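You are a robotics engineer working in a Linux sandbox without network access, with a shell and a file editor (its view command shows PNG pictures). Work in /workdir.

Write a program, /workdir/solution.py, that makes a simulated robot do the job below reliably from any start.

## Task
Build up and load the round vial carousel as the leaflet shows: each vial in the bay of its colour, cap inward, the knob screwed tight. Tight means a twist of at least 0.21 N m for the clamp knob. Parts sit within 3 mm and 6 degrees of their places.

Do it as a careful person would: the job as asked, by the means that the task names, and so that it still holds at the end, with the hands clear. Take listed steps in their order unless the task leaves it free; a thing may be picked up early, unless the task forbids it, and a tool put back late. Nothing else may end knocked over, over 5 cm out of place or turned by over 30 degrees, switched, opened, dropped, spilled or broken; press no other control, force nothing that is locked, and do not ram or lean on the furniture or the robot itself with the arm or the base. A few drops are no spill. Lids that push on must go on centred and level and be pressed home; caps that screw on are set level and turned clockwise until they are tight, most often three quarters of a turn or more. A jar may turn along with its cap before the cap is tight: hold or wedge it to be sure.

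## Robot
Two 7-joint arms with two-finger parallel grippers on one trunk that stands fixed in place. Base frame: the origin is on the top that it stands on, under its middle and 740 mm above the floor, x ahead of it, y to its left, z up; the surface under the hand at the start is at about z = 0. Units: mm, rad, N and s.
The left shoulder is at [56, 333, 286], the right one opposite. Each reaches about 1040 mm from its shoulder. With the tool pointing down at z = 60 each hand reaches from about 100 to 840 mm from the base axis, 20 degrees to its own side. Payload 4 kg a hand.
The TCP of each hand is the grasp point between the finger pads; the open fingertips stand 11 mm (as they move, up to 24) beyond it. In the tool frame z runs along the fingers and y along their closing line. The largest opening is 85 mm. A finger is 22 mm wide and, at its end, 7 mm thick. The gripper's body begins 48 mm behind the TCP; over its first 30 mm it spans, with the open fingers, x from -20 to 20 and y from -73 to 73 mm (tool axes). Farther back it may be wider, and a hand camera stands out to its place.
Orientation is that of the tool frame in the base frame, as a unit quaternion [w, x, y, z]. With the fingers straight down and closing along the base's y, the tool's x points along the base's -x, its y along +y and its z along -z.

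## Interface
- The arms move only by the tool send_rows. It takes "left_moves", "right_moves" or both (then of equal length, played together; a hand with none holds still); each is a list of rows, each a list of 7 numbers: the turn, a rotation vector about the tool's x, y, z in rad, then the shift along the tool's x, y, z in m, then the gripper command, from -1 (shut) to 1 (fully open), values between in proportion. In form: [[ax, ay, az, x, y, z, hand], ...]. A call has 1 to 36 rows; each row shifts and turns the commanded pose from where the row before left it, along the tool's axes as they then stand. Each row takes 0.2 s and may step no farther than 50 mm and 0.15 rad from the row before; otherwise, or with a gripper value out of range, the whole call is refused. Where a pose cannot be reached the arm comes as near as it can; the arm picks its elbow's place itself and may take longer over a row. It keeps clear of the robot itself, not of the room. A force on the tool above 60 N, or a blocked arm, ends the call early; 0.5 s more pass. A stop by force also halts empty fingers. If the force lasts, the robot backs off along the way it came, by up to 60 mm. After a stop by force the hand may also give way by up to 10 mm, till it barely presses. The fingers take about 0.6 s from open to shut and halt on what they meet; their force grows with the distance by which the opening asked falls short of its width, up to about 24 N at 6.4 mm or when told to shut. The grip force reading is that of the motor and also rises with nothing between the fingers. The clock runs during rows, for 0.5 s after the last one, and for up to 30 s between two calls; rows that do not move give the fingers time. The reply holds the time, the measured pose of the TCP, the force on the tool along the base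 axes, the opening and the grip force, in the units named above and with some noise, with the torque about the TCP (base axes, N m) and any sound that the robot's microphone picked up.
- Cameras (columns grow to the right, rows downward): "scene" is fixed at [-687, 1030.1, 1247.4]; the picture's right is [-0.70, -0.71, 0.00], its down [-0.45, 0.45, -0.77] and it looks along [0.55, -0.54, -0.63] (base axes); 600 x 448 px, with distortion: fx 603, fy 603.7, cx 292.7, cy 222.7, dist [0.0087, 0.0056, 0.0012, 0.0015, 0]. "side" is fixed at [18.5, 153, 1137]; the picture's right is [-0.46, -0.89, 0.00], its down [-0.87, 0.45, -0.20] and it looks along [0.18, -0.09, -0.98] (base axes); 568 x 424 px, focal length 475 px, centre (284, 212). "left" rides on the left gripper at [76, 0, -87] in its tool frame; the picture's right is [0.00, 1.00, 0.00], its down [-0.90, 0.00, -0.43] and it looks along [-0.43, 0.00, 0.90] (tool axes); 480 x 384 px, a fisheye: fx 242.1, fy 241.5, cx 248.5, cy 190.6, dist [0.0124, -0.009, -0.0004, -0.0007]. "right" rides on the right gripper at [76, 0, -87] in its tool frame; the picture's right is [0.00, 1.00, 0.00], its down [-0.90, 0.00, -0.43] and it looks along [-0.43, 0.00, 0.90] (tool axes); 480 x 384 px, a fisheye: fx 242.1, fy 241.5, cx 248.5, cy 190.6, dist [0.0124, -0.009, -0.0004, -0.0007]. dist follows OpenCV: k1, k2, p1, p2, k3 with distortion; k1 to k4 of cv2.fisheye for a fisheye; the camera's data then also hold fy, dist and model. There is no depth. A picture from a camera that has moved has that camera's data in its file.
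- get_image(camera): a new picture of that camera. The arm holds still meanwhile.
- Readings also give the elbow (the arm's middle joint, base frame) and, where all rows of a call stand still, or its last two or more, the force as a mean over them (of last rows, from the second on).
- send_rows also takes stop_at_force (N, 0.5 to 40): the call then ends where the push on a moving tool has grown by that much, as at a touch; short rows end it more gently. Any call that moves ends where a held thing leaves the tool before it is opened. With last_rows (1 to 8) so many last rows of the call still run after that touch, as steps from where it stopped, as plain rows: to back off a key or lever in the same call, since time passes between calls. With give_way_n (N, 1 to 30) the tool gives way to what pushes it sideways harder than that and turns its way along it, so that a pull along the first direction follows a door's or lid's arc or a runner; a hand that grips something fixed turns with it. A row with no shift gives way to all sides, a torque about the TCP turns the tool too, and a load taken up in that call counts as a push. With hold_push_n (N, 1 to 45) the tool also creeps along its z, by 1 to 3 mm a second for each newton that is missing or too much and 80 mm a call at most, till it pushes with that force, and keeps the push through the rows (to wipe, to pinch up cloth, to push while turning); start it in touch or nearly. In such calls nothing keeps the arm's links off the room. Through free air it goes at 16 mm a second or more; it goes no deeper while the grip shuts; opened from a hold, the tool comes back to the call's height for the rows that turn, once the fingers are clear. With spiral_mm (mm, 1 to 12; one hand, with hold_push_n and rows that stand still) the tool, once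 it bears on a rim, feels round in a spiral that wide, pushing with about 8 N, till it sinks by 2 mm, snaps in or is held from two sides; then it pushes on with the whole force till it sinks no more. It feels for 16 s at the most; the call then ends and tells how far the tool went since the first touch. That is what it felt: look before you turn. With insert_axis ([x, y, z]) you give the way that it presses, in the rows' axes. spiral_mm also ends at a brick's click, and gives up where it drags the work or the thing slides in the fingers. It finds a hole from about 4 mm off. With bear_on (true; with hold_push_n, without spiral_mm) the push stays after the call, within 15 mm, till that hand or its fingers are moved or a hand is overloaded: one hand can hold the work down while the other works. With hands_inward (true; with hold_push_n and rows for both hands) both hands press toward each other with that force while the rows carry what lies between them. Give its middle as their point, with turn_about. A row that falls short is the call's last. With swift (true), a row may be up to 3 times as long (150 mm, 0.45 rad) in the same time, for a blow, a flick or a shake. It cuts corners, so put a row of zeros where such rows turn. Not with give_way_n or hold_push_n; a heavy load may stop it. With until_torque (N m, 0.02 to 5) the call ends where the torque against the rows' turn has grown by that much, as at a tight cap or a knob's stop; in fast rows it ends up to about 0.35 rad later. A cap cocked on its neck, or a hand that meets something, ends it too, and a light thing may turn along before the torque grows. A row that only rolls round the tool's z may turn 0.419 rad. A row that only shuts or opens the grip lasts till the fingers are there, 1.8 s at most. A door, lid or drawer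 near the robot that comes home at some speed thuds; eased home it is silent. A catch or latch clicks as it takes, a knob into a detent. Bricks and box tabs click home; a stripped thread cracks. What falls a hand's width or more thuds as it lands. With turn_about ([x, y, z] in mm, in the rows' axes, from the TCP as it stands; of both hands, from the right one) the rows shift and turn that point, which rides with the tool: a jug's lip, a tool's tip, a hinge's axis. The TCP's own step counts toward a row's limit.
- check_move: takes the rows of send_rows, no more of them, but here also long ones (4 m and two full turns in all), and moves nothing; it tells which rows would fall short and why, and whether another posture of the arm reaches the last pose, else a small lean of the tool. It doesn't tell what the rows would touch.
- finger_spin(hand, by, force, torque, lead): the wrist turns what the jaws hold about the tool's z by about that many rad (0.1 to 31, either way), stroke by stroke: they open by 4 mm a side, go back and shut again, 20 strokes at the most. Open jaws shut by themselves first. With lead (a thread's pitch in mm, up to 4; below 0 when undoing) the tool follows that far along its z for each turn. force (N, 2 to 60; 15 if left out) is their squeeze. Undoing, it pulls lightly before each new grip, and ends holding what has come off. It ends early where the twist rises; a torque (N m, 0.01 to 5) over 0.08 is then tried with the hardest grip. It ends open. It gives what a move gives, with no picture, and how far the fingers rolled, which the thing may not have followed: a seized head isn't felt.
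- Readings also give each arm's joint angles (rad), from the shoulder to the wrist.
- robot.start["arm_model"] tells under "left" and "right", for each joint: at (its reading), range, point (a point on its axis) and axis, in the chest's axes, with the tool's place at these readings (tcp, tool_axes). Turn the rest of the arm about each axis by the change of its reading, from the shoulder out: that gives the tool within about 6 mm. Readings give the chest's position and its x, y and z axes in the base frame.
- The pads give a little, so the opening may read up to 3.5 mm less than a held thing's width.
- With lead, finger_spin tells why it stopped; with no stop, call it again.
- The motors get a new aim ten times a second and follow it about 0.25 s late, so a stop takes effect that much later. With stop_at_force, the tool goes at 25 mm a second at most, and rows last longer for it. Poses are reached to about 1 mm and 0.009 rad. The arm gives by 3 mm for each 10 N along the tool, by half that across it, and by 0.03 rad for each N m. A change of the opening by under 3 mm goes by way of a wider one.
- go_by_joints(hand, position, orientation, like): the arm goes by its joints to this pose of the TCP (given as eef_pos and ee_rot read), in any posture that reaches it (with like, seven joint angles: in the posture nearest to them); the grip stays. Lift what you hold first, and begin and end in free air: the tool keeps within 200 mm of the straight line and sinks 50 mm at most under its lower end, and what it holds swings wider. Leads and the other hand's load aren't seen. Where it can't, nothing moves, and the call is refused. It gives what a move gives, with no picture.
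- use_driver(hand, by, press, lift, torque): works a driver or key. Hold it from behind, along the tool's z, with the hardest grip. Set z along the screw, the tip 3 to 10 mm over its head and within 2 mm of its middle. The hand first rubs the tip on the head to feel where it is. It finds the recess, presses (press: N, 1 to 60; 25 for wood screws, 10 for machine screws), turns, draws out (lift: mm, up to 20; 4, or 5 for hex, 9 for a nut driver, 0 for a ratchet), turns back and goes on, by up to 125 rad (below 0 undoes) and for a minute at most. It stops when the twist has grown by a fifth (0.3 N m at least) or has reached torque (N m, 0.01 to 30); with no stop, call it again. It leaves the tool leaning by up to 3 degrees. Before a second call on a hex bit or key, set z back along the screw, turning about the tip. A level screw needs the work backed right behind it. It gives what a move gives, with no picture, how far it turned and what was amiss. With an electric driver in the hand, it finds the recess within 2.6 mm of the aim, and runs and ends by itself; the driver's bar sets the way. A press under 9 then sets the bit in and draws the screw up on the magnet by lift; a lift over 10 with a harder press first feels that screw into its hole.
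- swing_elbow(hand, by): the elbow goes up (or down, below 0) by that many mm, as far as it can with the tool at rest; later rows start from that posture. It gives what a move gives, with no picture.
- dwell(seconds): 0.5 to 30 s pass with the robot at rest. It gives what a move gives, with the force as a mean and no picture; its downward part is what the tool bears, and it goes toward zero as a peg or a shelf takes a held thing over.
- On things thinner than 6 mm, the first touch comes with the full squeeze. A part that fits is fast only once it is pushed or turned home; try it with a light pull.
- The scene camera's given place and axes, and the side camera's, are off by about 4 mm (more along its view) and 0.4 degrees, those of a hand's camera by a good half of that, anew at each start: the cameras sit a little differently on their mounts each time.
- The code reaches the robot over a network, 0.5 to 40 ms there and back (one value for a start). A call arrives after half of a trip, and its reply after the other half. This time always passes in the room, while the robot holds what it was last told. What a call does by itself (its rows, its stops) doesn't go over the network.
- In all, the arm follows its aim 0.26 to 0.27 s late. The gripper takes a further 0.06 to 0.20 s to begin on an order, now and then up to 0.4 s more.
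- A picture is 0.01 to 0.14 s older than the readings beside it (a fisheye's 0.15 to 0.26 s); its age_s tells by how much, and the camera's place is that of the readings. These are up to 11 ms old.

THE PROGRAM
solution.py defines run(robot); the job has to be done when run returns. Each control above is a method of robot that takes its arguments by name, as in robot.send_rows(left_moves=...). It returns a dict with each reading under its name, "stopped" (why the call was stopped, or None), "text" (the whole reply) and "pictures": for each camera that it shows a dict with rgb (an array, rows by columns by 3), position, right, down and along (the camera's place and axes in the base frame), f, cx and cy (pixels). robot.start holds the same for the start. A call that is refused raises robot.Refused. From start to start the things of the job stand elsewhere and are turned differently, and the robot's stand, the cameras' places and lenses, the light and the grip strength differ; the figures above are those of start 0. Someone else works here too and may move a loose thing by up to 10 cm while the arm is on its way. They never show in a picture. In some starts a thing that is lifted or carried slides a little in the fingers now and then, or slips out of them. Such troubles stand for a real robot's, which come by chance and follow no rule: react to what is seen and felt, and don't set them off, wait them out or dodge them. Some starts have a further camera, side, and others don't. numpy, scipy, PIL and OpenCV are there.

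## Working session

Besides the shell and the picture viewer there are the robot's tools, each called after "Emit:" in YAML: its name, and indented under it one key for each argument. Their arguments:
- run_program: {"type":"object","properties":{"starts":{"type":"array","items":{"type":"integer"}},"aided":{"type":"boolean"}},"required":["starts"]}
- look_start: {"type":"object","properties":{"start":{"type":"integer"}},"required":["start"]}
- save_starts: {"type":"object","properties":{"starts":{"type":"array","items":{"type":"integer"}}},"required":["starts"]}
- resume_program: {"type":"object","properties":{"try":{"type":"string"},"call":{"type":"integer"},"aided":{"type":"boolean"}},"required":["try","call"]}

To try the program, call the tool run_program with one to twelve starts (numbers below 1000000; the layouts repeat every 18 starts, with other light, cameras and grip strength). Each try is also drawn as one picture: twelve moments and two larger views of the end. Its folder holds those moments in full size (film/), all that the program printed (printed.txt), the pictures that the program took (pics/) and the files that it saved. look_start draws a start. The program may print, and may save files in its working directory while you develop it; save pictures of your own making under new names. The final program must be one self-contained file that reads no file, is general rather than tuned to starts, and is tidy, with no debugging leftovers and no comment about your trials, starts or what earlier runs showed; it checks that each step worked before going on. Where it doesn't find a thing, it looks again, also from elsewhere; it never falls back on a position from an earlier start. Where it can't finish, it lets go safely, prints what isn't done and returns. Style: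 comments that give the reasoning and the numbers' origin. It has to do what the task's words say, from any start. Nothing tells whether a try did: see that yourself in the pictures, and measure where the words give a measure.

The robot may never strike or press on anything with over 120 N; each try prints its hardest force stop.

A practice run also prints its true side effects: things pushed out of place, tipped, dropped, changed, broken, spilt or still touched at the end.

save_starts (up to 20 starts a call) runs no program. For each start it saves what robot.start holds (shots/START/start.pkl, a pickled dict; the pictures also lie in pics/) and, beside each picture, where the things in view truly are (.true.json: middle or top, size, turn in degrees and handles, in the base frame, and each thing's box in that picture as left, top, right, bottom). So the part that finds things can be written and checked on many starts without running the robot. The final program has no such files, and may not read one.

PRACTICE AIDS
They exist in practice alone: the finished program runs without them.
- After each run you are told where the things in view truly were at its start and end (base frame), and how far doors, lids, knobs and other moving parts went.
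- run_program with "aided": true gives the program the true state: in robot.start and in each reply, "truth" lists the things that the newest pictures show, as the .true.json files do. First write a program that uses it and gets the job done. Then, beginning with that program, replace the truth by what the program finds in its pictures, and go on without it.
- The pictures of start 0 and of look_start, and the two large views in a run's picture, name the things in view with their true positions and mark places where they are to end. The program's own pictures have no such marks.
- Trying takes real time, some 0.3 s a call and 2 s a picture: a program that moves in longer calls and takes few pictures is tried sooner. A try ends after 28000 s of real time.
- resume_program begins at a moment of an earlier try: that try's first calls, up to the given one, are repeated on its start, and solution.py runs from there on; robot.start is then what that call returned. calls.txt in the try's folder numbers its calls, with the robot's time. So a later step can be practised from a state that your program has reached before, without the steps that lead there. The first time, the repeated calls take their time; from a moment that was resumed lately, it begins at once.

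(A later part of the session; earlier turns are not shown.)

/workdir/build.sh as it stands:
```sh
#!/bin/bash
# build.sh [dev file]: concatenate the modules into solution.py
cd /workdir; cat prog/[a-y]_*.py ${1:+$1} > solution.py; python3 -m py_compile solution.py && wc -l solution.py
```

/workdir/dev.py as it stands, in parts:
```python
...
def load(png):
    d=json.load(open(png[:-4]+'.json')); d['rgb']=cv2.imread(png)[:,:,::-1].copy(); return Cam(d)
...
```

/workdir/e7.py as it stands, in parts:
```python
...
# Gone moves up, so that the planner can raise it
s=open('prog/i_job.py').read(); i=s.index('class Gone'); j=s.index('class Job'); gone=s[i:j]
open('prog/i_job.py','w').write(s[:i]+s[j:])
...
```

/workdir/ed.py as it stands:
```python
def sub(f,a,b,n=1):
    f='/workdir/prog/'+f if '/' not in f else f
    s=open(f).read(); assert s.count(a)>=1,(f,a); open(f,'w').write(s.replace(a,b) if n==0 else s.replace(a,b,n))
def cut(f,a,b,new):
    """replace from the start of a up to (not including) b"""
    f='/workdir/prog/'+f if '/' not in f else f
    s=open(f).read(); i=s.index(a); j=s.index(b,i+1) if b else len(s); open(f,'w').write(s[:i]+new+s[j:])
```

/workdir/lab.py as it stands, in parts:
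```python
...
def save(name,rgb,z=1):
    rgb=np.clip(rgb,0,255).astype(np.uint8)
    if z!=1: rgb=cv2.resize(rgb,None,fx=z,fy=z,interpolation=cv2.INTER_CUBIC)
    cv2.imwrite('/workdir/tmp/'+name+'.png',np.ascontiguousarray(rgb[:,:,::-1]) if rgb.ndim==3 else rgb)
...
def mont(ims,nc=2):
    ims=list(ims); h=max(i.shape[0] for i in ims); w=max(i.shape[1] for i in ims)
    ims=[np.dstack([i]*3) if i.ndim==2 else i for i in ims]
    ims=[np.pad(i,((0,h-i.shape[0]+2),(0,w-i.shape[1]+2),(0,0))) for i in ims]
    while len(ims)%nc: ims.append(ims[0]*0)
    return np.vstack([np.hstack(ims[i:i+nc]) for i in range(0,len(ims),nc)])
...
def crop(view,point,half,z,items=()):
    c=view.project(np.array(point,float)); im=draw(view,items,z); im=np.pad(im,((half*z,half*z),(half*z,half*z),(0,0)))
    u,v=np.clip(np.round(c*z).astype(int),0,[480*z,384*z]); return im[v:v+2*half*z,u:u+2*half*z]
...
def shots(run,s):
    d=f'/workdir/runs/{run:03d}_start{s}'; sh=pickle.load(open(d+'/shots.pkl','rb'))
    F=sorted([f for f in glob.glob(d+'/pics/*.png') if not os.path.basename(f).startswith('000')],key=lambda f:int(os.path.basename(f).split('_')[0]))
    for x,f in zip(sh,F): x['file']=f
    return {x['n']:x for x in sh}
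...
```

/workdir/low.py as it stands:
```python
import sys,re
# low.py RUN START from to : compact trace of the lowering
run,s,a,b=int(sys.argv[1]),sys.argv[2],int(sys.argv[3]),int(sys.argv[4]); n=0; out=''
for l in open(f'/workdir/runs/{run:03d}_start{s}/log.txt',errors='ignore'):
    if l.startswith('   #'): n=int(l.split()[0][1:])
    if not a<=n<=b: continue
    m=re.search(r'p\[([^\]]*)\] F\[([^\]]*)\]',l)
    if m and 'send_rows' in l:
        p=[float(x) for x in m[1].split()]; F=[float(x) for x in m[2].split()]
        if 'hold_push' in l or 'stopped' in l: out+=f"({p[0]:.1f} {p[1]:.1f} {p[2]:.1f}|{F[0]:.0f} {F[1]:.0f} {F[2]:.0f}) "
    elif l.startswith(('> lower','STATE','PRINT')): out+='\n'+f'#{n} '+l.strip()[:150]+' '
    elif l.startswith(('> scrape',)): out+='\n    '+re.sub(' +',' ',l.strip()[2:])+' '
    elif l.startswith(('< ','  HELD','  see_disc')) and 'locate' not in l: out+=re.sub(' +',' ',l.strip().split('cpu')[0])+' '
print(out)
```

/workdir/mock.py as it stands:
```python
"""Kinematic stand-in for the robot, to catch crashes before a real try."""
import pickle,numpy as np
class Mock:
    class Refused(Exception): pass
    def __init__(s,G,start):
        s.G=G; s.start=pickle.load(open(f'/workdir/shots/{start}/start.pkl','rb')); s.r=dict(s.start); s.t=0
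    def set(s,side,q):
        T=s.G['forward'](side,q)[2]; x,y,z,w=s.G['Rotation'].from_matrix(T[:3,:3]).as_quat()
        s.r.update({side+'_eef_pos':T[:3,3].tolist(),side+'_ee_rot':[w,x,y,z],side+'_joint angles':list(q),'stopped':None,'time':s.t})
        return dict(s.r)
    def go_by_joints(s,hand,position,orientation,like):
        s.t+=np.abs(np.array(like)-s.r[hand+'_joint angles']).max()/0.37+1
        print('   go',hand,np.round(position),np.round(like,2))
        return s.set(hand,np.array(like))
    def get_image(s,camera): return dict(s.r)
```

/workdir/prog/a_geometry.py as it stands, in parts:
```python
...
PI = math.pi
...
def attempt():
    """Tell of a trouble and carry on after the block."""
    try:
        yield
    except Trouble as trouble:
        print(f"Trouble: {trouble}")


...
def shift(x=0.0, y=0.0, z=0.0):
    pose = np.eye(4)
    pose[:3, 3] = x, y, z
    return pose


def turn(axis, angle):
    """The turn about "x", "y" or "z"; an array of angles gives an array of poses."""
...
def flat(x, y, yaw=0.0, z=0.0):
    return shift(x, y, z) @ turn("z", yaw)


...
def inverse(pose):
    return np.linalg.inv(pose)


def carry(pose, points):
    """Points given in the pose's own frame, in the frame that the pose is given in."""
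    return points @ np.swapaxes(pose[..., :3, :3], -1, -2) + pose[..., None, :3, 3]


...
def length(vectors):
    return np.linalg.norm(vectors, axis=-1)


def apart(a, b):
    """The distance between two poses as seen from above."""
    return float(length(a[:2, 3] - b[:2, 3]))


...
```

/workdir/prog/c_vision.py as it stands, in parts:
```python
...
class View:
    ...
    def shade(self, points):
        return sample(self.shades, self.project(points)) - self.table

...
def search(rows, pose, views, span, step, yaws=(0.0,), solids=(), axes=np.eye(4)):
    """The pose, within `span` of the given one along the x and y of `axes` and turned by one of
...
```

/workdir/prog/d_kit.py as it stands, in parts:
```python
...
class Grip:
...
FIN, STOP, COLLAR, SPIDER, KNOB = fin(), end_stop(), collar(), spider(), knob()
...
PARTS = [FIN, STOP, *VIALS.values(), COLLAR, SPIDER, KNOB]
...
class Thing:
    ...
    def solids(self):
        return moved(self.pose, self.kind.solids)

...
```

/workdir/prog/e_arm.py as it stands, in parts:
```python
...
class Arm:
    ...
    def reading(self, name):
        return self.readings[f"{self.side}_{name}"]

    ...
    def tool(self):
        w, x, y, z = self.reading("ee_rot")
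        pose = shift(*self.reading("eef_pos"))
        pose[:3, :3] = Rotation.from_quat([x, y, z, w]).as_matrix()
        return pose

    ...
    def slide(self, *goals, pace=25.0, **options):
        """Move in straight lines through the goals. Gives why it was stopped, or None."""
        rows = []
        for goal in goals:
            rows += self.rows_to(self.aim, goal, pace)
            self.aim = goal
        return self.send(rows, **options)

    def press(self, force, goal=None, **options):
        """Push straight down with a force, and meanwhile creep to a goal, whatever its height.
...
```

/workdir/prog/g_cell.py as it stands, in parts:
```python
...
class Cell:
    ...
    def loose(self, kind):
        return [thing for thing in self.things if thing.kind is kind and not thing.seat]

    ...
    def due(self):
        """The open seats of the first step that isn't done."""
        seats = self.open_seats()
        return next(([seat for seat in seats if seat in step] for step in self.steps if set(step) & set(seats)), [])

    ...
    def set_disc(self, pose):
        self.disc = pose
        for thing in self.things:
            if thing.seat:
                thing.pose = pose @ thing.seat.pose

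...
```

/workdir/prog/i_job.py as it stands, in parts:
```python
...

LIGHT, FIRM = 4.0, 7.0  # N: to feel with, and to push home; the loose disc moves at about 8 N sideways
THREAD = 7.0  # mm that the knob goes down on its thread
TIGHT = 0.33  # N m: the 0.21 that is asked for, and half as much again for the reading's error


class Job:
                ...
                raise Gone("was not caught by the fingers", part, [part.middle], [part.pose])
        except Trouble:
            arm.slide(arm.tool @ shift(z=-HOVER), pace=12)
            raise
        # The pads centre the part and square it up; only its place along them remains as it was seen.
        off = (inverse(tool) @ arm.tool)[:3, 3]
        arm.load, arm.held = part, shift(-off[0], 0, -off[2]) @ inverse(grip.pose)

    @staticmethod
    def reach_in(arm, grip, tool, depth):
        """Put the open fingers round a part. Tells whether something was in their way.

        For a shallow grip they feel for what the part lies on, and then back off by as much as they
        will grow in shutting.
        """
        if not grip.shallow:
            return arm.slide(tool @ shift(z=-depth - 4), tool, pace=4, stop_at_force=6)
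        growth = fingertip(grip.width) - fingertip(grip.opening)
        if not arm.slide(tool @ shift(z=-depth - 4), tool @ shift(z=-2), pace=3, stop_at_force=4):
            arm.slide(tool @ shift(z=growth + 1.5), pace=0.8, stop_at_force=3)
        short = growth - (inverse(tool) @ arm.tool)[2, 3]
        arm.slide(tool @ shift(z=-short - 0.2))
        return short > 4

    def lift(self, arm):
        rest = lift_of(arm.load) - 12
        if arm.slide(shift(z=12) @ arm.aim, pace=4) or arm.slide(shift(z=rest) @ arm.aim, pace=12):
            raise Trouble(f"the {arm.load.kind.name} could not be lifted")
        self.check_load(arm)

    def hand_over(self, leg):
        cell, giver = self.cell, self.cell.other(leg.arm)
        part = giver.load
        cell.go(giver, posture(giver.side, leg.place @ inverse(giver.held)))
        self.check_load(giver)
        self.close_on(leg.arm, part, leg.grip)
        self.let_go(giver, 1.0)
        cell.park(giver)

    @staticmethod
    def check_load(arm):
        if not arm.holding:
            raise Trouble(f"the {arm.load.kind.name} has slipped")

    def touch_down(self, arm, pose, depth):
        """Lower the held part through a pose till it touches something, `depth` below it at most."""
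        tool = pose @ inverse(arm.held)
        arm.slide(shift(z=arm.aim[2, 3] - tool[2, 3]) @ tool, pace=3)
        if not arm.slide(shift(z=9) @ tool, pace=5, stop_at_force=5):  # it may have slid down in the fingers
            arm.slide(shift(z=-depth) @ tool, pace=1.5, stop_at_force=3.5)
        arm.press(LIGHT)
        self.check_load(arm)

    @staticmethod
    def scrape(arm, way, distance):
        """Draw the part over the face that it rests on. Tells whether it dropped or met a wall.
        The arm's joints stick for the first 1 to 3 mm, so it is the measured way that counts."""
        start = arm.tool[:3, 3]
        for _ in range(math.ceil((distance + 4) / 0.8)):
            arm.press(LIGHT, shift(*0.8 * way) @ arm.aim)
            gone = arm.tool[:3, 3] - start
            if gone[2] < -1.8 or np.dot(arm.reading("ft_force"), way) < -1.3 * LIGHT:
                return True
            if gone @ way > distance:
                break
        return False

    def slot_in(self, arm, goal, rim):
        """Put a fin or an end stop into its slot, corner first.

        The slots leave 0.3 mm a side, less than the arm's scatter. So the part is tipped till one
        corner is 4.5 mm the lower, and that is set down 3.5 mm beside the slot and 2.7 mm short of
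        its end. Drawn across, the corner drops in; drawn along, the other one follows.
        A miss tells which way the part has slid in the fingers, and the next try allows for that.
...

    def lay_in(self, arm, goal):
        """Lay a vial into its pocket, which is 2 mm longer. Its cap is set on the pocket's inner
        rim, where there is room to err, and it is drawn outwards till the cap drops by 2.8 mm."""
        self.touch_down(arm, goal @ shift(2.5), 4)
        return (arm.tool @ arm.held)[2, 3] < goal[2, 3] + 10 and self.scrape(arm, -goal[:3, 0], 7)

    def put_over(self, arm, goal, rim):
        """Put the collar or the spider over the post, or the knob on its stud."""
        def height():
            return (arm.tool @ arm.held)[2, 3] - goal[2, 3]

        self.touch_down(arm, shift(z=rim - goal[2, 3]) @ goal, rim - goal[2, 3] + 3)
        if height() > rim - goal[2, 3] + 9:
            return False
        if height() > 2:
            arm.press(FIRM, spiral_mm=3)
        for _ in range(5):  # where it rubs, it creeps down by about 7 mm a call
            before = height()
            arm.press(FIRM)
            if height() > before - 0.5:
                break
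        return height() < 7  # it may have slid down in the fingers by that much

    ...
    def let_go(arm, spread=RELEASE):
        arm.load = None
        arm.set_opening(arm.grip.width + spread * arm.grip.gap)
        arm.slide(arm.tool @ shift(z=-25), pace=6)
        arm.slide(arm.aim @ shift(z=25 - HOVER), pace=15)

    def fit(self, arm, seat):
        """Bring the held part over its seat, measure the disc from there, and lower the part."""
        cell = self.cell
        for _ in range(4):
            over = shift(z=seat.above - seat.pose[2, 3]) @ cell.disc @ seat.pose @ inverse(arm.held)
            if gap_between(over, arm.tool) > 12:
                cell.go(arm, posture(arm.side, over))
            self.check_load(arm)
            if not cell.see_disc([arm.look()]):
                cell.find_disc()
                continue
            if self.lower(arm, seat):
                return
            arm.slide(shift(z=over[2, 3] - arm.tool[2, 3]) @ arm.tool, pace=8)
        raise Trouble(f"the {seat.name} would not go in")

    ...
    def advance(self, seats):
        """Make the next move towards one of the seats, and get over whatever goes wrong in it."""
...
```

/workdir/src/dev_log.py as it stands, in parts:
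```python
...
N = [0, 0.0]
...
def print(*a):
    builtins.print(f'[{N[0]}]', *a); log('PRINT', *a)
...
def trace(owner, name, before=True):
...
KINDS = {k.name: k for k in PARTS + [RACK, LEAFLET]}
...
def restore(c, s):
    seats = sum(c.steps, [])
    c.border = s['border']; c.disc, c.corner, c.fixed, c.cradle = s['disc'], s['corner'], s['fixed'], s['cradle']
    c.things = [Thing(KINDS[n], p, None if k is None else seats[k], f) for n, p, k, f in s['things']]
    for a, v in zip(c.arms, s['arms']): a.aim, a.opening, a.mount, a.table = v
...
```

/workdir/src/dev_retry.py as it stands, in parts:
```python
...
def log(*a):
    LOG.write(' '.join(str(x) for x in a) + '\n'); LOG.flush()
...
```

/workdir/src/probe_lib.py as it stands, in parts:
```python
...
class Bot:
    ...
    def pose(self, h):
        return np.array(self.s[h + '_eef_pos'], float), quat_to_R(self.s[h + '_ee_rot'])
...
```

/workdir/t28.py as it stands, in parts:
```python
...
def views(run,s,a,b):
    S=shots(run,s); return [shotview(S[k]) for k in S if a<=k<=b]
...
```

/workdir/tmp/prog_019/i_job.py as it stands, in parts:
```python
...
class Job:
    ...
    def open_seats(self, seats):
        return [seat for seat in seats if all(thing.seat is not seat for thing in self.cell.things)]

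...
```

```bash
cd /workdir && ls -la src; for f in runs/02[16]_start*/log.txt; do grep -o "w2\.[0-9] g[0-9.]*" $f | cut -dg -f2 | sort -n | awk '{a[NR]=$1} END {printf "%s ", a[int(NR/2)]}'; done; echo; cat t28.py; cat t32.py; cat ed.py
```

```text
total 92
drwxr-xr-x  2 agent agent 4096 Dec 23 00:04 .
drwxr-xr-x 10 agent agent 4096 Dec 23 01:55 ..
-rw-r--r--  1 agent agent 3137 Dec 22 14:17 base.py
-rw-r--r--  1 agent agent 6871 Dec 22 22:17 dev_log.py
-rw-r--r--  1 agent agent 1624 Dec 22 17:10 dev_noise.py
-rw-r--r--  1 agent agent 7289 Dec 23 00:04 dev_retry.py
-rw-r--r--  1 agent agent  823 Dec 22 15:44 dev_survey.py
-rw-r--r--  1 agent agent 1475 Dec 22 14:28 fit0.py
-rw-r--r--  1 agent agent 2923 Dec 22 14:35 k0.py
-rw-r--r--  1 agent agent 1168 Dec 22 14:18 p1.py
-rw-r--r--  1 agent agent 1930 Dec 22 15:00 p10.py
-rw-r--r--  1 agent agent  703 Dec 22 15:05 p11.py
-rw-r--r--  1 agent agent 1542 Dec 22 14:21 p2.py
-rw-r--r--  1 agent agent 1822 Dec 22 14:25 p3.py
-rw-r--r--  1 agent agent 2080 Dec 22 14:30 p4.py
-rw-r--r--  1 agent agent 1028 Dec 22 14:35 p5.py
-rw-r--r--  1 agent agent  431 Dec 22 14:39 p6.py
-rw-r--r--  1 agent agent  794 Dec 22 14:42 p7.py
-rw-r--r--  1 agent agent 1011 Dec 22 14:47 p8.py
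-rw-r--r--  1 agent agent  991 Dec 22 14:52 p9.py
-rw-r--r--  1 agent agent 2425 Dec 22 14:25 probe_lib.py
30.8 37.7 38.7 30.8 30.8 30.8 33.8 39.6 32.8 34.7 26.9 23.0 34.7 17.2 35.7 26.9 25.0 17.2 15.4 24.0 15.2 23.0 25.8 18.2 
from lab import *
KINDS={k.name:k for k in PARTS+[RACK,LEAFLET]}
def state(run,s,n):
    ST=pickle.load(open(f'/workdir/runs/{run:03d}_start{s}/states.pkl','rb')); st=ST[max(k for k in ST if k<=n)]
    m=Mock(globals(),s if s<18 else 0); c=Cell(m); seats=sum(c.steps,[])
    c.disc,c.corner,c.fixed,c.cradle=st['disc'],st['corner'],st['fixed'],st['cradle']
    c.things=[Thing(KINDS[n],p,None if k is None else seats[k],f) for n,p,k,f in st['things']]
    c.border=st.get('border',c.disc[1,3]-385); S=shots(run,s); first=min(ST); c.views=[]
    for a,v in zip(c.arms,st['arms']): a.mount,a.table=v[2:]
    for k in sorted(S)[:14]:
        if k<=first:
            a=c.arms[S[k]['side']=='left']; c.views.append(shotview({**S[k],'table':a.table},a.mount))
    for a in c.arms: a.readings.update(m.set(a.side,drawn_in(a.side,MIRROR[a.side]*PI/3,0)))
    return c
def views(run,s,a,b):
    S=shots(run,s); return [shotview(S[k]) for k in S if a<=k<=b]
def desc(kind,p):
    return f'{carry(p,kind.middle[None])[0].round(1)} yaw {np.degrees(yaw_of(p)):.0f} tilt {np.degrees(np.arccos(np.clip(p[2,2],-1,1))):.0f}'
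if __name__=='__main__':
    c=state(20,5,117); V=views(20,5,129,140); M=c.masks(V); S=c.solids(); ims=[]
    mid=shift(452.3,315.8,31)@turn('z',np.radians(61.2))
    for f in (np.eye(4),turn('z',PI),turn('x',PI),turn('y',PI)):
        r,p=fit_fallen(FIN,mid@f@shift(z=-17),V,M,S); print(round(r,2),desc(FIN,p))
    for v in V: v.image=255*(v.rgb/255.)**0.7; ims.append(crop(v,(452,316,31),60,4))
    save('a',mont(ims,4))
from t28 import *
from multiprocessing import Pool
def one(a):
    run,s,n,a,b,kind,place,likely=a
    c=state(run,s,n); V=views(run,s,a,b)
    kind=KINDS[kind]; t=time.time()
    r,p=c.spot(kind,V,np.array(place,float),[]); p=right_way_up(kind,p,V)
    return f'{s} #{n} {kind.name} {len(V)}v {r:.2f} {desc(kind,p)} cpu {time.time()-t:.0f}'
import re
def cases(run,s):
    n=0; out=[]; place=None
    for l in open(f'/workdir/runs/{run:03d}_start{s}/log.txt',errors='ignore'):
        if l.startswith('   #'): n=int(l.split()[0][1:])
        if l.startswith('> look_round'): place=[float(x) for x in re.search(r'\[([^\]]*)\]',l)[1].split()]; a=st=n
        if l.startswith('< spot'):
            kind=re.search(r'< spot +([a-z ]+) =',l)[1]; out.append(((run,s,st,a+1,n,kind,place,[]),l.strip())); a=n
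            m=re.search(r'\[([^\]]*)\]',l)
            if m: place=[float(x) for x in m[1].split()][:2]+[0]
    return out
if __name__=='__main__':
    C=[c for s in sys.argv[2:] for c in cases(int(sys.argv[1]),int(s))][:int(os.environ.get('N',99))]
    for r,c in zip(Pool(2).imap(one,[c[0] for c in C]),C): print(r,'   was',c[1][7:-7],flush=True)
def sub(f,a,b,n=1):
    f='/workdir/prog/'+f if '/' not in f else f
    s=open(f).read(); assert s.count(a)>=1,(f,a); open(f,'w').write(s.replace(a,b) if n==0 else s.replace(a,b,n))
def cut(f,a,b,new):
    """replace from the start of a up to (not including) b"""
    f='/workdir/prog/'+f if '/' not in f else f
    s=open(f).read(); i=s.index(a); j=s.index(b,i+1) if b else len(s); open(f,'w').write(s[:i]+new+s[j:])
```

```bash
cd /workdir && cat > e10.py <<'EOF'
from ed import *
cut('i_job.py','    @staticmethod\n    def scrape(','    def lay_in(','''    @staticmethod
    def scrape(arm, way, distance, drop, force):
        """Draw the part over the face that it rests on. Tells whether it sank by `drop` or met a wall.
        The arm's joints stick for the first 1 to 3 mm, so it is the measured way that counts."""
        start = arm.tool[:3, 3]
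        for _ in range(math.ceil((distance + 4) / 0.8)):
            before = arm.tool[2, 3]
            arm.press(force, shift(*0.8 * way) @ arm.aim)
            if arm.tool[2, 3] < before - 1:  # the call may have ended in mid-drop
                arm.press(force)
            gone = arm.tool[:3, 3] - start
            if gone[2] < -drop or np.dot(arm.reading("ft_force"), way) < -5:
                return True
            if gone @ way > distance:
                break
        return False

    def slot_in(self, arm, goal, rim):
        """Put a fin or an end stop into its slot, which is 10 mm deep, corner first.

        The slots leave 0.3 mm a side, less than the arm's scatter. So the part is set down 3.5 mm
        beside the slot and 2.7 mm short of its end, and tipped till its rear end is 4.5 mm up.
        Drawn across, the front corner drops in; drawn along, the rear one follows.
        A miss tells which way the part has slid in the fingers, and the next try allows for that.
        """
        half = arm.load.kind.solids[0][1][0]
        along = goal[:3, 0]
        across = goal[:3, 1] * np.sign((self.cell.disc[:3, 3] - goal[:3, 3]) @ goal[:3, 1])

        def sunk():
            return rim - (arm.tool @ arm.held)[2, 3]

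        def tipped(rise):
            corner = arm.held @ shift(half)
            return arm.aim @ corner @ turn("y", rise / (2 * half)) @ inverse(corner)

        self.touch_down(arm, shift(*-3.5 * across - 2.7 * along + (0, 0, rim - goal[2, 3])) @ goal, 8)
        if sunk() < -18:  # an end is on top of a fin, 24 mm up; the torque tells which
            arm.held = arm.held @ shift(4 * np.sign(np.cross(arm.reading("wrist_torque"), along)[2]))
            return False
        if sunk() < 4:
            # Had it turned in the fingers, it now stands flat; and it shows how far it has slid down.
            arm.press(SQUARING)
            arm.press(GENTLE)
            arm.held = inverse(arm.tool) @ shift(z=sunk()) @ arm.tool @ arm.held
            arm.slide(shift(z=0.5) @ tipped(4.5), pace=1)
            arm.press(GENTLE)
            if sunk() < 0 and not self.scrape(arm, across, 6, 1.8, GENTLE):  # the corner is past the slot's end
                arm.held = arm.held @ shift(4)
                return False
            if sunk() < 6:  # with an end on the rim, its middle can't sink by more than 5 mm
                self.scrape(arm, along, 14 if arm.load.kind is FIN else 7, 6 - sunk(), GENTLE)
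            arm.press(GENTLE, tipped(-4.5))
        arm.press(FIRM)
        arm.press(FIRM)
        return sunk() > 8

''')
sub('i_job.py','self.scrape(arm, -goal[:3, 0], 7)','self.scrape(arm, -goal[:3, 0], 7, 1.8, LIGHT)')
sub('i_job.py','''LIGHT, FIRM = 4.0, 7.0  # N: to feel with, and to push home; the loose disc moves at about 8 N sideways
''','''LIGHT, FIRM = 4.0, 7.0  # N: to feel with, and to push home; the loose disc moves at about 8 N sideways
# A part turns in the fingers at 0.11 to 0.3 N m, by their strength. Pushes on a corner, 26 to 36 mm
# from them, that stay under this and that go over it:
GENTLE, SQUARING = 2.5, 12.0
''')
sub('i_job.py','''        for _ in range(4):
            over =''','''        for _ in range(5):
            over =''')
EOF
python3 e10.py
cat > mkres.py <<'EOF'
# mkres.py RUN START CALL [PARTS]: dev file that resumes at a call (a STATE call, or one at which a part is held over its seat)
import sys,pickle,base64,re,zlib
run,s,n=int(sys.argv[1]),sys.argv[2],int(sys.argv[3]); parts=int(sys.argv[4]) if len(sys.argv)>4 else 1
d=f'/workdir/runs/{run:03d}_start{s}/'
ST=pickle.load(open(d+'states.pkl','rb')); k=max(k for k in ST if k<=n); st=ST[k]
held=None
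if k<n:
    line=[l for l in open(d+'log.txt',errors='ignore') if l.startswith(f'STATE {k} ')][-1]
    sh=min((x for x in pickle.load(open(d+'shots.pkl','rb')) if x['n']>=n),key=lambda x:x['n'])
    pos=[float(x) for x in re.search(r'\[([^\]]*)\]',line)[1].split()][:3]
    held=dict(side=sh['side'],held=sh['held'],kind=sh['load'],pos=pos,seat=line.split('-> ')[1].strip()[:-1],tool=sh['tool'])
    print(line.strip(),sh['n'],sh['load'])
blob=base64.b64encode(zlib.compress(pickle.dumps((st,held)))).decode()
open('/workdir/tmp/dev_res.py','w').write(open('/workdir/src/dev_log.py').read()+f'''
import base64, zlib
def _run(robot):
    st, held = pickle.loads(zlib.decompress(base64.b64decode("{blob}")))
    N[0] = {n}; job = Job(robot); c = job.cell; restore(c, st)
    for a in c.arms: a.aim = a.tool
    c.views = []
    goal = len(c.open_seats()) - {parts}
    trace(None, 'locate', False)
    if held:
        arm = c.arms[held['side'] == 'left']; kind = KINDS[held['kind']]
        arm.load = min(c.loose(kind), key=lambda t: length(t.pose[:3, 3] - held['pos'])); arm.held = held['held']; arm.opening = 0.0
        arm.grip = Grip(inverse(arm.held), kind.holds[0][1], kind.gap); part = arm.load
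        seat = min((s for s in c.due() if s.kind is kind), key=lambda s: apart(c.disc @ s.pose, held['tool']))
        with attempt():
            job.fit(arm, seat); job.let_go(arm); part.seat = seat; c.set_disc(c.disc)
    while len(c.open_seats()) > goal and c.due() and not any(a.load for a in c.arms): job.advance(c.due())
    builtins.print('calls', N[0])
''')
EOF
python3 mkres.py 26 1051 149 4 && ./build.sh tmp/dev_res.py
```

```text
STATE 136 t270 Move(fin[471.8 456.1   5.  -90.2] left G(w3 [ 2.   0.  37.1] z[ 0.  0. -1.]) cost 0.0 -> fin at the purple bay) 151 fin
2465 solution.py
```

```bash
cd /workdir && python3 - <<'EOF'
import glob,re,numpy as np
for f in sorted(glob.glob('runs/0[12]*_start*/log.txt')):
    first=False;n=0
    for l in open(f,errors='ignore'):
        if l.startswith('   #'): n=int(l.split()[0][1:])
        if l.startswith('STATE'): first=True; st=l
        if 'HELD' in l and first:
            first=False
            m=re.search(r'off \[([^\]]*)\] tilt (\S+)',l)
            if not m: continue
            o=np.array([float(x) for x in m[1].split()])
            if np.abs(o).max()>2.3 and 'vial' not in l or np.abs(o).max()>4.5: print(f[5:18],n,re.sub(' +',' ',l.strip()), '|', re.search(r'z\[[^\]]*\]',st)[0] if 'z[' in st else '')
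EOF
```

```text
019_start0/lo 386 HELD end stop off [-3.8 0. -0.3] tilt 0 yaw 0 | 
019_start1/lo 383 HELD end stop off [-1. -0.1 -3.1] tilt 0 yaw 0 | 
019_start11/l 369 HELD end stop off [-3.2 -0.3 0.4] tilt 0 yaw 0 | 
019_start2/lo 241 HELD fin off [ 2.5 -0.1 0.4] tilt 0 yaw 0 | 
019_start2/lo 417 HELD end stop off [-3.2 -0.3 -0.1] tilt 1 yaw 0 | 
019_start4/lo 293 HELD fin off [ 0.5 -0.1 -3.4] tilt 0 yaw 0 | 
019_start5/lo 363 HELD end stop off [ 0.5 -0.3 -3.4] tilt 0 yaw 0 | 
019_start6/lo 310 HELD end stop off [-2.5 -0.2 0.6] tilt 1 yaw 0 | 
019_start6/lo 343 HELD end stop off [ 2.7 0.4 -0.1] tilt 0 yaw 0 | 
019_start7/lo 206 HELD fin off [-0.1 -0.3 -6. ] tilt 1 yaw 0 | 
019_start7/lo 388 HELD end stop off [ 0.1 -0.1 -4.1] tilt 1 yaw 0 | 
019_start9/lo 218 HELD fin off [ 0.1 -0.7 -2.4] tilt 0 yaw 0 | 
020_start12/l 83 HELD fin off [ 0.1 0.3 -4. ] tilt 1 yaw 0 | z[ 0.  0. -1.]
020_start12/l 206 HELD fin off [ -0.2 -0.3 -10.7] tilt 0 yaw 0 | z[ 0.  0. -1.]
020_start3/lo 277 HELD fin off [ 2.9 -0.4 0.2] tilt 0 yaw 0 | z[-0.2  0.  -1. ]
020_start3/lo 518 HELD end stop off [ 2.5 -0.5 -4.3] tilt 1 yaw 89 | z[ 0.5  0.9 -0. ]
021_start12/l 112 HELD fin off [-0.2 0.5 -3.9] tilt 0 yaw 0 | z[ 0.  0. -1.]
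021_start12/l 271 HELD fin off [ 0.8 0.2 -3.6] tilt 1 yaw 0 | z[ 0.2  0.  -1. ]
021_start15/l 117 HELD fin off [ 4.8 -0.1 -0.4] tilt 0 yaw 0 | z[ 0.  0. -1.]
021_start21/l 366 HELD end stop off [ 0.5 0.1 -4.5] tilt 2 yaw 0 | z[-0.4  0.  -0.9]
021_start21/l 524 HELD end stop off [ 0.1 0.2 -2.5] tilt 0 yaw 0 | z[ 0.  0. -1.]
021_start22/l 92 HELD fin off [-0.6 0.2 -3.2] tilt 0 yaw 0 | z[ 0.  0. -1.]
021_start22/l 491 HELD end stop off [-3.4 0.4 0.4] tilt 0 yaw 0 | z[ 0.2  0.  -1. ]
021_start5/lo 63 HELD fin off [-0.2 -0.5 -4. ] tilt 0 yaw 0 | z[ 0.  0. -1.]
021_start5/lo 412 HELD end stop off [ 0.2 -0.3 -3.5] tilt 0 yaw 0 | z[ 0.  0. -1.]
021_start7/lo 391 HELD end stop off [-2.5 -0.3 -3.7] tilt 1 yaw 0 | z[-0.6  0.  -0.8]
021_start7/lo 452 HELD end stop off [-4.8 -0.4 -2.7] tilt 6 yaw 0 | z[-0.7  0.  -0.7]
026_start1001 124 HELD fin off [-9.6 -0.2 -0.1] tilt 0 yaw 0 | z[ 0.  0. -1.]
026_start1001 331 HELD fin off [-3.4 -0.4 -0.2] tilt 0 yaw 0 | z[ 0.  0. -1.]
026_start1001 545 HELD end stop off [ 6.5 0.2 -0.4] tilt 0 yaw 0 | z[-0.7  0.  -0.7]
026_start1004 123 HELD fin off [ -0.1 -0.4 -12.8] tilt 0 yaw 0 | z[ 0.  0. -1.]
026_start1029 398 HELD fin off [-0.5 0. -8.9] tilt 6 yaw 0 | z[-0.2  0.  -1. ]
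026_start1046 470 HELD end stop off [6.5 0.3 0.4] tilt 0 yaw 0 | z[ 0.6  0.  -0.8]
026_start1051 151 HELD fin off [ 3.7 -0.3 0.4] tilt 0 yaw 0 | z[ 0.  0. -1.]
026_start1051 789 HELD end stop off [-4.1 -0.2 -9. ] tilt 14 yaw 89 | z[-0.7  0.  -0.7]
026_start1051 896 HELD end stop off [ 1.5 -0. -3.5] tilt 1 yaw 0 | z[ 0.  0. -1.]
026_start1054 396 HELD end stop off [ 2.7 0.1 -0.2] tilt 0 yaw 0 | z[ 0.  0. -1.]
026_start1054 427 HELD end stop off [-4.6 0.3 -0.1] tilt 0 yaw 0 | z[ 0.7  0.  -0.7]
026_start1057 91 HELD fin off [ 0.1 0.5 -9.8] tilt 0 yaw 0 | z[ 0.  0. -1.]
```

Emit:
resume_program:
  try: "026_start1051"
  call: 149
  aided: true

```text
start 1051: the program ran to its end; ended at 1318 s after 389 calls; force stops 0; side effects: none; picture: runs/027_start1051/film.png
truly, at the start (base frame, mm): bay fin middle [233.0, 456.0, 22.0], turned -90.0 degrees; bay fin middle [267.0, 456.0, 22.0], turned -90.0 degrees; bay fin middle [301.0, 456.0, 22.0], turned -90.0 degrees; bay fin middle [335.0, 456.0, 22.0], turned -90.0 degrees; bay fin middle [369.0, 456.0, 22.0], turned -90.0 degrees; bay fin middle [403.0, 456.0, 22.0], turned -90.0 degrees; bay fin middle [437.0, 456.0, 22.0], turned -90.0 degrees; bay fin middle [471.0, 456.0, 22.0], turned -90.0 degrees; end stop middle [161.0, 363.0, 17.0], turned 168.0 degrees; end stop middle [151.0, 251.0, 17.0], turned 146.0 degrees; end stop middle [104.0, 426.0, 17.0], turned 126.0 degrees; end stop middle [555.0, 451.0, 17.0], turned 31.0 degrees; orange cap vial middle [290.0, -63.0, 27.0], turned -172.0 degrees; purple cap vial middle [189.0, -78.0, 27.0], turned 8.0 degrees; teal cap vial middle [340.0, -56.0, 27.0], turned -172.0 degrees; pink cap vial middle [238.0, -71.0, 27.0], turned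 8.0 degrees
truly, at the end (base frame, mm): bay fin middle [253.0, 195.0, 38.0], turned -180.0 degrees; bay fin middle [253.0, 131.0, 38.0], turned -180.0 degrees; bay fin middle [285.0, 370.0, 2.0], turned -142.0 degrees; bay fin middle [384.0, 262.0, 38.0], turned 90.0 degrees; bay fin middle [319.0, 65.0, 38.0], turned -90.0 degrees; bay fin middle [385.0, 64.0, 38.0], turned -90.0 degrees; bay fin middle [451.0, 130.0, 38.0], turned 0.0 degrees; bay fin middle [451.0, 197.0, 38.0], turned 0.0 degrees; end stop middle [161.0, 363.0, 17.0], turned 168.0 degrees; end stop middle [151.0, 251.0, 17.0], turned 146.0 degrees; end stop middle [104.0, 426.0, 17.0], turned 126.0 degrees; end stop middle [555.0, 451.0, 17.0], turned 31.0 degrees; orange cap vial middle [290.0, -63.0, 27.0], turned -172.0 degrees; purple cap vial middle [189.0, -78.0, 27.0], turned 8.0 degrees; teal cap vial middle [340.0, -56.0, 27.0], turned -172.0 degrees; pink cap vial middle [238.0, -71.0, 27.0], turned 8.0 degrees
[239] Trouble: the left arm did not arrive: stopped (left hand): the held thing left the tool; the commanded pose is now the measured one
calls 538
calls 538 robot time 1318 real 1198
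```

```bash
cd /workdir && python3 low.py 27 1051 149 538 | cut -c1-420
```

```text
HELD fin off [ 3.6 -0.4 0.4] tilt 0 yaw 0 see_disc True [353. 163.3 0. 0.1] 
#151 > lower  left fin at the purple bay (451.1 199.7 67.8|-0 1 0) (451.2 199.7 67.7|-0 0 4) (451.4 199.5 67.6|-3 1 11) (451.5 199.5 67.7|0 -1 3) (454.1 199.6 69.7|-0 1 4) 
    scrape left [ 0. -1. -0.] 6 1.80 2.50 (453.1 198.8 69.8|-0 -0 1) (453.6 197.8 69.8|-1 -1 3) (453.3 197.3 69.9|-1 1 0) (454.1 196.0 69.4|-0 1 3) (453.2 195.5 69.8|0 0 1) (453.8 194.3 69.8|-0 0 1) (453.5 193.5 69.6|-1 -0 4) < scrape = False  < lower = False  HELD fin off [-0.7 0.6 -0.6] tilt 3 yaw 0 see_disc True [353. 163.2 0. 0.1] 
#169 > lower  left fin at the purple bay (447.5 198.0 67.9|-0 0 -0) (448.0 198.1 67.6|0 -1 6) (448.4 198.2 67.7|-2 0 12) (447.7 198.5 67.7|0 -0 0) (450.3 198.9 69.5|1 -0 2) 
    scrape left [ 0. -1. -0.] 6 1.80 2.50 (449.6 198.1 69.7|-1 1 3) (450.3 196.7 67.0|-0 -0 -1) (450.8 196.6 64.1|2 -2 -1) < scrape = True  
    scrape left [1. 0. 0.] 14 2.35 2.50 (450.9 196.4 59.9|1 -1 0) (451.0 196.4 59.8|-1 -0 2) < scrape = True  (448.8 196.8 57.8|-1 -1 2) (448.9 196.8 57.8|-1 -1 7) (448.9 196.8 57.8|1 -1 3) < lower = True  
#188 STATE 188 t359 Move(fin[335.8 456.3   5.  -89.9] left G(w3 [ 2.   0.  37.1] z[ 0.  0. -1.]) cost 0.4 -> fin at the teal bay) HELD fin off [-0.4 0.4 0.4] tilt 0 yaw 0 see_disc True [352.7 163. 0. 0.1] 
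#203 > lower  left fin at the teal bay (389.2 261.4 67.9|-1 -1 -0) (389.1 261.6 67.9|0 0 3) (389.2 261.6 67.9|-1 2 12) (389.1 261.7 67.9|0 0 3) (388.5 263.2 69.8|1 -0 2) 
    scrape left [-1. -0. 0.] 6 1.80 2.50 (387.8 264.0 69.6|-1 0 4) (387.2 263.5 70.0|-0 -0 1) (386.5 264.1 69.9|-1 1 3) (385.4 263.2 67.3|-0 -0 -1) (385.4 263.6 65.2|-1 1 3) < scrape = True  
    scrape left [-0. 1. 0.] 14 3.52 2.50 (385.2 264.8 65.0|0 1 3) (385.4 265.8 64.4|-1 2 2) (385.1 266.4 63.3|-1 1 -0) (385.1 266.4 59.9|-1 -0 2) < scrape = True  (385.6 264.2 58.0|-0 -0 2) (385.6 264.2 57.8|-1 -0 8) (385.6 264.2 57.8|-1 -0 6) < lower = True  
#226 STATE 226 t425 Move(fin[301.6 456.2   5.  -89.9] left G(w3 [-1.   0.  38.8] z[ 0.2  0.  -1. ]) cost 0.9 -> fin at the teal bay) 
#239 PRINT Trouble: the left arm did not arrive: stopped (left hand): the held thing left the tool; the commanded pose is now the measured one see_disc True [352.6 163.1 0. -0. ] < spot fin = (0.33 [ 348.3 307.8 16. -178.5]~26)  < look_round = ()  see_disc True [352.7 163.1 0. 0. ] < spot fin = (0.16 [ 236.3 196.3 31.1 -180. ])  < look_round = ()  < spot fin = (0.30 [371.7 449.2 12.4 -90. ]~90)  < look_round = ()  se
#456 STATE 456 t1164 Move(fin[267.3 456.1   5.  -89.7] left G(w3 [-1.   0.  38.8] z[ 0.2  0.  -1. ]) cost 1.4 -> fin at the pink bay) HELD fin off [0.5 0.2 0.4] tilt 0 yaw 0 see_disc True [353.1 163.2 0. 0. ] 
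#474 > lower  left fin at the pink bay (257.9 126.6 69.7|-0 -0 0) (257.9 126.5 69.7|-1 1 3) (258.0 126.4 69.7|-2 2 11) (257.7 126.7 69.7|-0 -1 0) (255.7 126.7 71.6|0 -0 3) 
    scrape left [-0. 1. -0.] 6 1.80 2.50 (255.4 128.3 71.7|-0 1 3) (255.3 129.0 71.0|-0 2 1) (255.4 129.6 67.7|-0 0 1) (255.3 129.6 67.5|-1 -1 3) < scrape = True  
    scrape left [-1. -0. 0.] 14 3.83 2.50 (254.9 129.6 67.2|-1 1 2) (253.1 129.8 66.5|-1 -0 2) (253.0 129.8 66.3|-2 0 1) (252.5 129.6 62.0|1 0 1) (252.5 129.6 61.9|1 0 0) < scrape = True  (254.2 129.6 59.8|0 1 3) (254.3 129.5 59.7|-0 1 6) (254.3 129.5 59.7|-0 0 6) < lower = True  
#497 STATE 497 t1248 Move(fin[233.6 456.3   5.  -89.8] left G(w3 [-3.9  0.  39.5] z[ 0.4  0.  -0.9]) cost 0.8 -> fin at the pink bay) HELD fin off [ 0.7 -0.3 0.4] tilt 0 yaw 0 see_disc True [353.2 163.1 0. 0.1] 
#513 > lower  left fin at the pink bay (260.3 199.4 70.8|-0 0 -0) (260.3 199.4 70.8|-1 0 2) (260.4 199.3 70.7|-1 -0 12) (260.4 199.3 70.7|0 0 3) (258.8 199.9 73.0|0 0 2) 
    scrape left [ 0. -1. 0.] 6 1.80 2.50 (258.4 199.4 73.0|0 1 3) (258.2 198.0 73.3|-0 0 1) (258.2 198.0 73.3|-0 1 1) (258.4 196.5 70.5|0 -1 -1) (258.3 196.3 68.6|-0 0 3) < scrape = True  
    scrape left [-1. -0. 0.] 14 3.77 2.50 (257.9 196.3 68.3|-1 -0 3) (256.5 196.9 68.2|0 -2 1) (255.3 196.6 66.9|-2 -0 2) (255.4 196.5 66.9|-2 -1 2) (255.3 196.7 65.7|-0 -0 -1) (255.3 196.4 63.3|0 0 2) < scrape = True  (257.1 196.6 60.8|0 -1 2) (257.3 196.5 60.3|-1 0 8) (257.3 196.6 60.4|1 -0 6) < lower = True  
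```

```bash
cd /workdir && export OMP_NUM_THREADS=1 OPENBLAS_NUM_THREADS=1; cat lab.py; grep -n "look_round\|< spot\|FALLEN" runs/027_start1051/log.txt | cut -c1-150 | head -40; python3 - <<'EOF'
from t28 import *
S=shots(27,1051); print(list(S)[:30])
EOF
```

```text
import glob,pickle,time,json,os,sys
exec(''.join(open(f).read() for f in sorted(glob.glob('/workdir/prog/[a-y]_*.py'))))
np.set_printoptions(precision=2,suppress=True,linewidth=160)
STARTS=[0,1,2,3,4,5,7,8,10,11,12,13,14,15,17]
def save(name,rgb,z=1):
    rgb=np.clip(rgb,0,255).astype(np.uint8)
    if z!=1: rgb=cv2.resize(rgb,None,fx=z,fy=z,interpolation=cv2.INTER_CUBIC)
    cv2.imwrite('/workdir/tmp/'+name+'.png',np.ascontiguousarray(rgb[:,:,::-1]) if rgb.ndim==3 else rgb)
def up(a): return a[::-1,::-1]   # plan array -> picture with +x up and +y left
def mont(ims,nc=2):
    ims=list(ims); h=max(i.shape[0] for i in ims); w=max(i.shape[1] for i in ims)
    ims=[np.dstack([i]*3) if i.ndim==2 else i for i in ims]
    ims=[np.pad(i,((0,h-i.shape[0]+2),(0,w-i.shape[1]+2),(0,0))) for i in ims]
    while len(ims)%nc: ims.append(ims[0]*0)
    return np.vstack([np.hstack(ims[i:i+nc]) for i in range(0,len(ims),nc)])
def survey(s,cal=True):
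    d=pickle.load(open(glob.glob(f'/workdir/runs/01[56]_start{s}/survey.pkl')[0],'rb'))
    V={side:[View(p,blocks=moved(t,hand_solids(w))) for p,t,w in [v for v in d[side] if v]] for side in MIRROR}
    cache=f'/workdir/tmp/cal{s}.pkl'
    if cal:
        if not os.path.exists(cache):
            pickle.dump({side:calibrate(V[side],d['disc']) for side in MIRROR},open(cache,'wb'))
        C=pickle.load(open(cache,'rb'))
        for side in MIRROR:
            for v in V[side]: v.pose=v.given@C[side][0]
            t=table_shade(V[side],C[side][1])
            for v in V[side]: v.table=t
        return V,C['left'][1],d
    return V,d['disc'],d
def things(s):
    out={}
    for f in glob.glob(f'/workdir/shots/{s}/pics/*.true.json'):
        for t in json.load(open(f))['things']: out[(t['name'],tuple(t['centre']))]=t
    return list(out.values())
def pz(p): return np.r_[p[:3,3],np.degrees(yaw_of(p))]
def draw(view,items,z=2):
    im=cv2.resize(np.clip(view.image,0,255).astype(np.uint8),None,fx=z,fy=z,interpolation=cv2.INTER_CUBIC)
    for rows,pose,*solids in items:
        r=visible(rows,pose,view,*solids)
        for p in view.project(carry(pose,r[:,:3])): cv2.circle(im,tuple(np.round(((p+0.5)*z-0.5)*8).astype(int)),5,(255,255,0),-1,cv2.LINE_AA,3)
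    return im
def loadview(png,mount=np.eye(4),width=85):
    d=json.load(open(png[:-4]+'.json')); d['rgb']=cv2.imread(png)[:,:,::-1].copy()
    v=View(d,mount)
    cam=np.eye(4); cam[:3]=np.array([[0,1,0],[-0.9026,0,-0.4305],[-0.4305,0,0.9026],CAMERA_AT]).T
    v.tool=v.given@inverse(cam); v.blocks=moved(v.tool,hand_solids(width)); return v
def pics(run,cam='*',s='*'):
    d=glob.glob(f'/workdir/runs/{run:03d}_start{s}')[0]
    return [f for f in sorted(glob.glob(f'{d}/pics/*_{cam}.png')) if not os.path.basename(f).startswith('000')]
def crop(view,point,half,z,items=()):
    c=view.project(np.array(point,float)); im=draw(view,items,z); im=np.pad(im,((half*z,half*z),(half*z,half*z),(0,0)))
    u,v=np.clip(np.round(c*z).astype(int),0,[480*z,384*z]); return im[v:v+2*half*z,u:u+2*half*z]
from mock import Mock
def stocked(s,fresh=False):
    """A cell as it is after the survey, on the kinematic stand-in."""
    V,disc,d=survey(s); m=Mock(globals(),s); m.start['pictures']=d['start']; c=Cell(m); c.orient(); c.disc=disc; c.border=disc[1,3]-385; c.views=V['right']+V['left']
    f=f'/workdir/tmp/stock{s}.pkl'; K={k.name:k for k in [FIN,STOP,COLLAR,SPIDER,KNOB,RACK,LEAFLET,*VIALS.values()]}
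    if fresh or not os.path.exists(f):
        c.take_stock(); pickle.dump(([(t.kind.name,t.pose) for t in c.things],c.fixed,c.cradle),open(f,'wb'))
    T,c.fixed,c.cradle=pickle.load(open(f,'rb')); c.things=[Thing(K[n],p) for n,p in T]; c.fixed=c.fixed+c.cover(c.border-175,c.border-95)
    for a in c.arms: a.readings.update(m.set(a.side,drawn_in(a.side,MIRROR[a.side]*PI/3,0)))
    return c
def shots(run,s):
    d=f'/workdir/runs/{run:03d}_start{s}'; sh=pickle.load(open(d+'/shots.pkl','rb'))
    F=sorted([f for f in glob.glob(d+'/pics/*.png') if not os.path.basename(f).startswith('000')],key=lambda f:int(os.path.basename(f).split('_')[0]))
    for x,f in zip(sh,F): x['file']=f
    return {x['n']:x for x in sh}
def shotview(x,mount=None):
    d=json.load(open(x['file'][:-4]+'.json')); d['rgb']=cv2.imread(x['file'])[:,:,::-1].copy()
    v=View(d,x['mount'] if mount is None else mount,x['table'],moved(x['tool'],hand_solids(x['width']))); v.age=d.get('age_s'); v.rgb=d['rgb']; return v
131:> look_round  [320.3 331.3   0. ] 
145:< spot  fin = (0.33 [ 348.3  307.8   16.  -178.5]~26) cpu14.3
146:< look_round = () cpu14.8
147:> look_round  [352.7 263.    0. ] 
161:< spot  fin = (0.16 [ 236.3  196.3   31.1 -180. ]) cpu12.1
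162:< look_round = () cpu12.5
163:> look_round  [352.7 453.    0. ] 
176:< spot  fin = (0.30 [371.7 449.2  12.4 -90. ]~90) cpu14.6
177:< look_round = () cpu14.8
178:> look_round  [162.7 263.    0. ] 
189:< spot  fin = (0.13 [253.9 196.6  18.6 179.9]) cpu11.0
190:< look_round = () cpu11.3
191:> look_round  [162.7 453.    0. ] 
204:< spot  fin = (0.44 [215.5 449.1   6.1 -90.1]~38) cpu11.3
217:< spot  fin = (0.38 [268.1 446.5  38.3 -89.9]~177) cpu12.7
218:< look_round = ((0.38 fin[268.1 446.5  38.3 -89.9]~177)) cpu24.5
219:> look_round  [522.7 263.    0. ] 
233:< spot  fin = (0.42 [522.6 336.    5.2 -85.8]~21) cpu11.4
246:< spot  fin = (0.46 [527.9 262.6   4.9 -85.7]~29) cpu12.6
247:< look_round = ((0.46 fin[527.9 262.6   4.9 -85.7]~29)) cpu24.8
248:> look_round  [522.7 453.    0. ] 
261:< spot  fin = (0.56 [495.4 457.5  23.4 -91.1]~163) cpu12.9
274:< spot  fin = (0.53 [488.9 458.8 -10.   89.8]~8) cpu14.3
275:< look_round = ((0.53 fin[488.9 458.8 -10.   89.8]~8)) cpu27.8
276:> look_round  [352.7  63.    0. ] 
290:< spot  fin = (0.19 [349.   39.2  47.4  -0. ]~163) cpu12.0
291:< look_round = () cpu12.5
292:> look_round  [162.7  63.    0. ] 
306:< spot  fin = (0.59 [ 213.6  -45.7    0.7 -171.7]~9) cpu12.5
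319:< spot  fin = (0.38 [ 203.7  -46.     3.3 -171.1]~9) cpu12.2
320:< look_round = ((0.38 fin[ 203.7  -46.     3.3 -171.1]~9)) cpu25.3
321:> look_round  [522.7  63.    0. ] 
335:< spot  fin = (0.39 [540.   98.4   5.   94.2]~33) cpu11.7
336:< look_round = () cpu12.2
337:> look_round  [ 352.7 -127.     0. ] 
353:< spot  fin = (0.38 [ 235.2 -206.1    0.3    0.2]~33) cpu12.7
354:< look_round = () cpu14.3
355:> look_round  [ 162.7 -127.     0. ] 
368:< spot  fin = (0.44 [ 152.4 -194.7   15.3  179.6]~167) cpu11.6
381:< spot  fin = (0.35 [ 152.9 -206.4    4.1  179.9]~39) cpu12.1
[151, 169, 192, 196, 203, 230, 234, 243, 246, 249, 252, 255, 258, 261, 264, 267, 270, 273, 276, 279, 282, 285, 288, 291, 294, 297, 300, 303, 306, 309]
```

```bash
cd /workdir && export OMP_NUM_THREADS=1 OPENBLAS_NUM_THREADS=1; python3 - <<'EOF'
from t28 import *
V=views(27,1051,243,252)+views(27,1051,267,276)
ims=[]
for v in V:
    ims.append(crop(v,(285,370,2),70,2))
save('a',mont(ims,4))
pose=flat(285,370,np.radians(-142),1.5)@turn('x',PI/2)@shift(z=-17)
for v in V: print(v.shade(carry(pose,FIN.core)).mean(0), v.table)
EOF
```

```text
[ 0.18 -0.09  0.15] [-0.02  0.02  4.96]
[ 0.13 -0.07  0.42] [-0.02  0.02  4.96]
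[ 0.09 -0.07  0.47] [-0.02  0.02  4.96]
[ 0.15 -0.11  0.12] [-0.02  0.02  4.96]
[ 0.09 -0.07  0.37] [-0.02  0.02  4.96]
[ 0.15 -0.1  -0.08] [-0.02  0.02  4.96]
[ 0.16 -0.11  0.03] [-0.02  0.02  4.96]
[ 0.05 -0.07  0.57] [-0.02  0.02  4.96]
```

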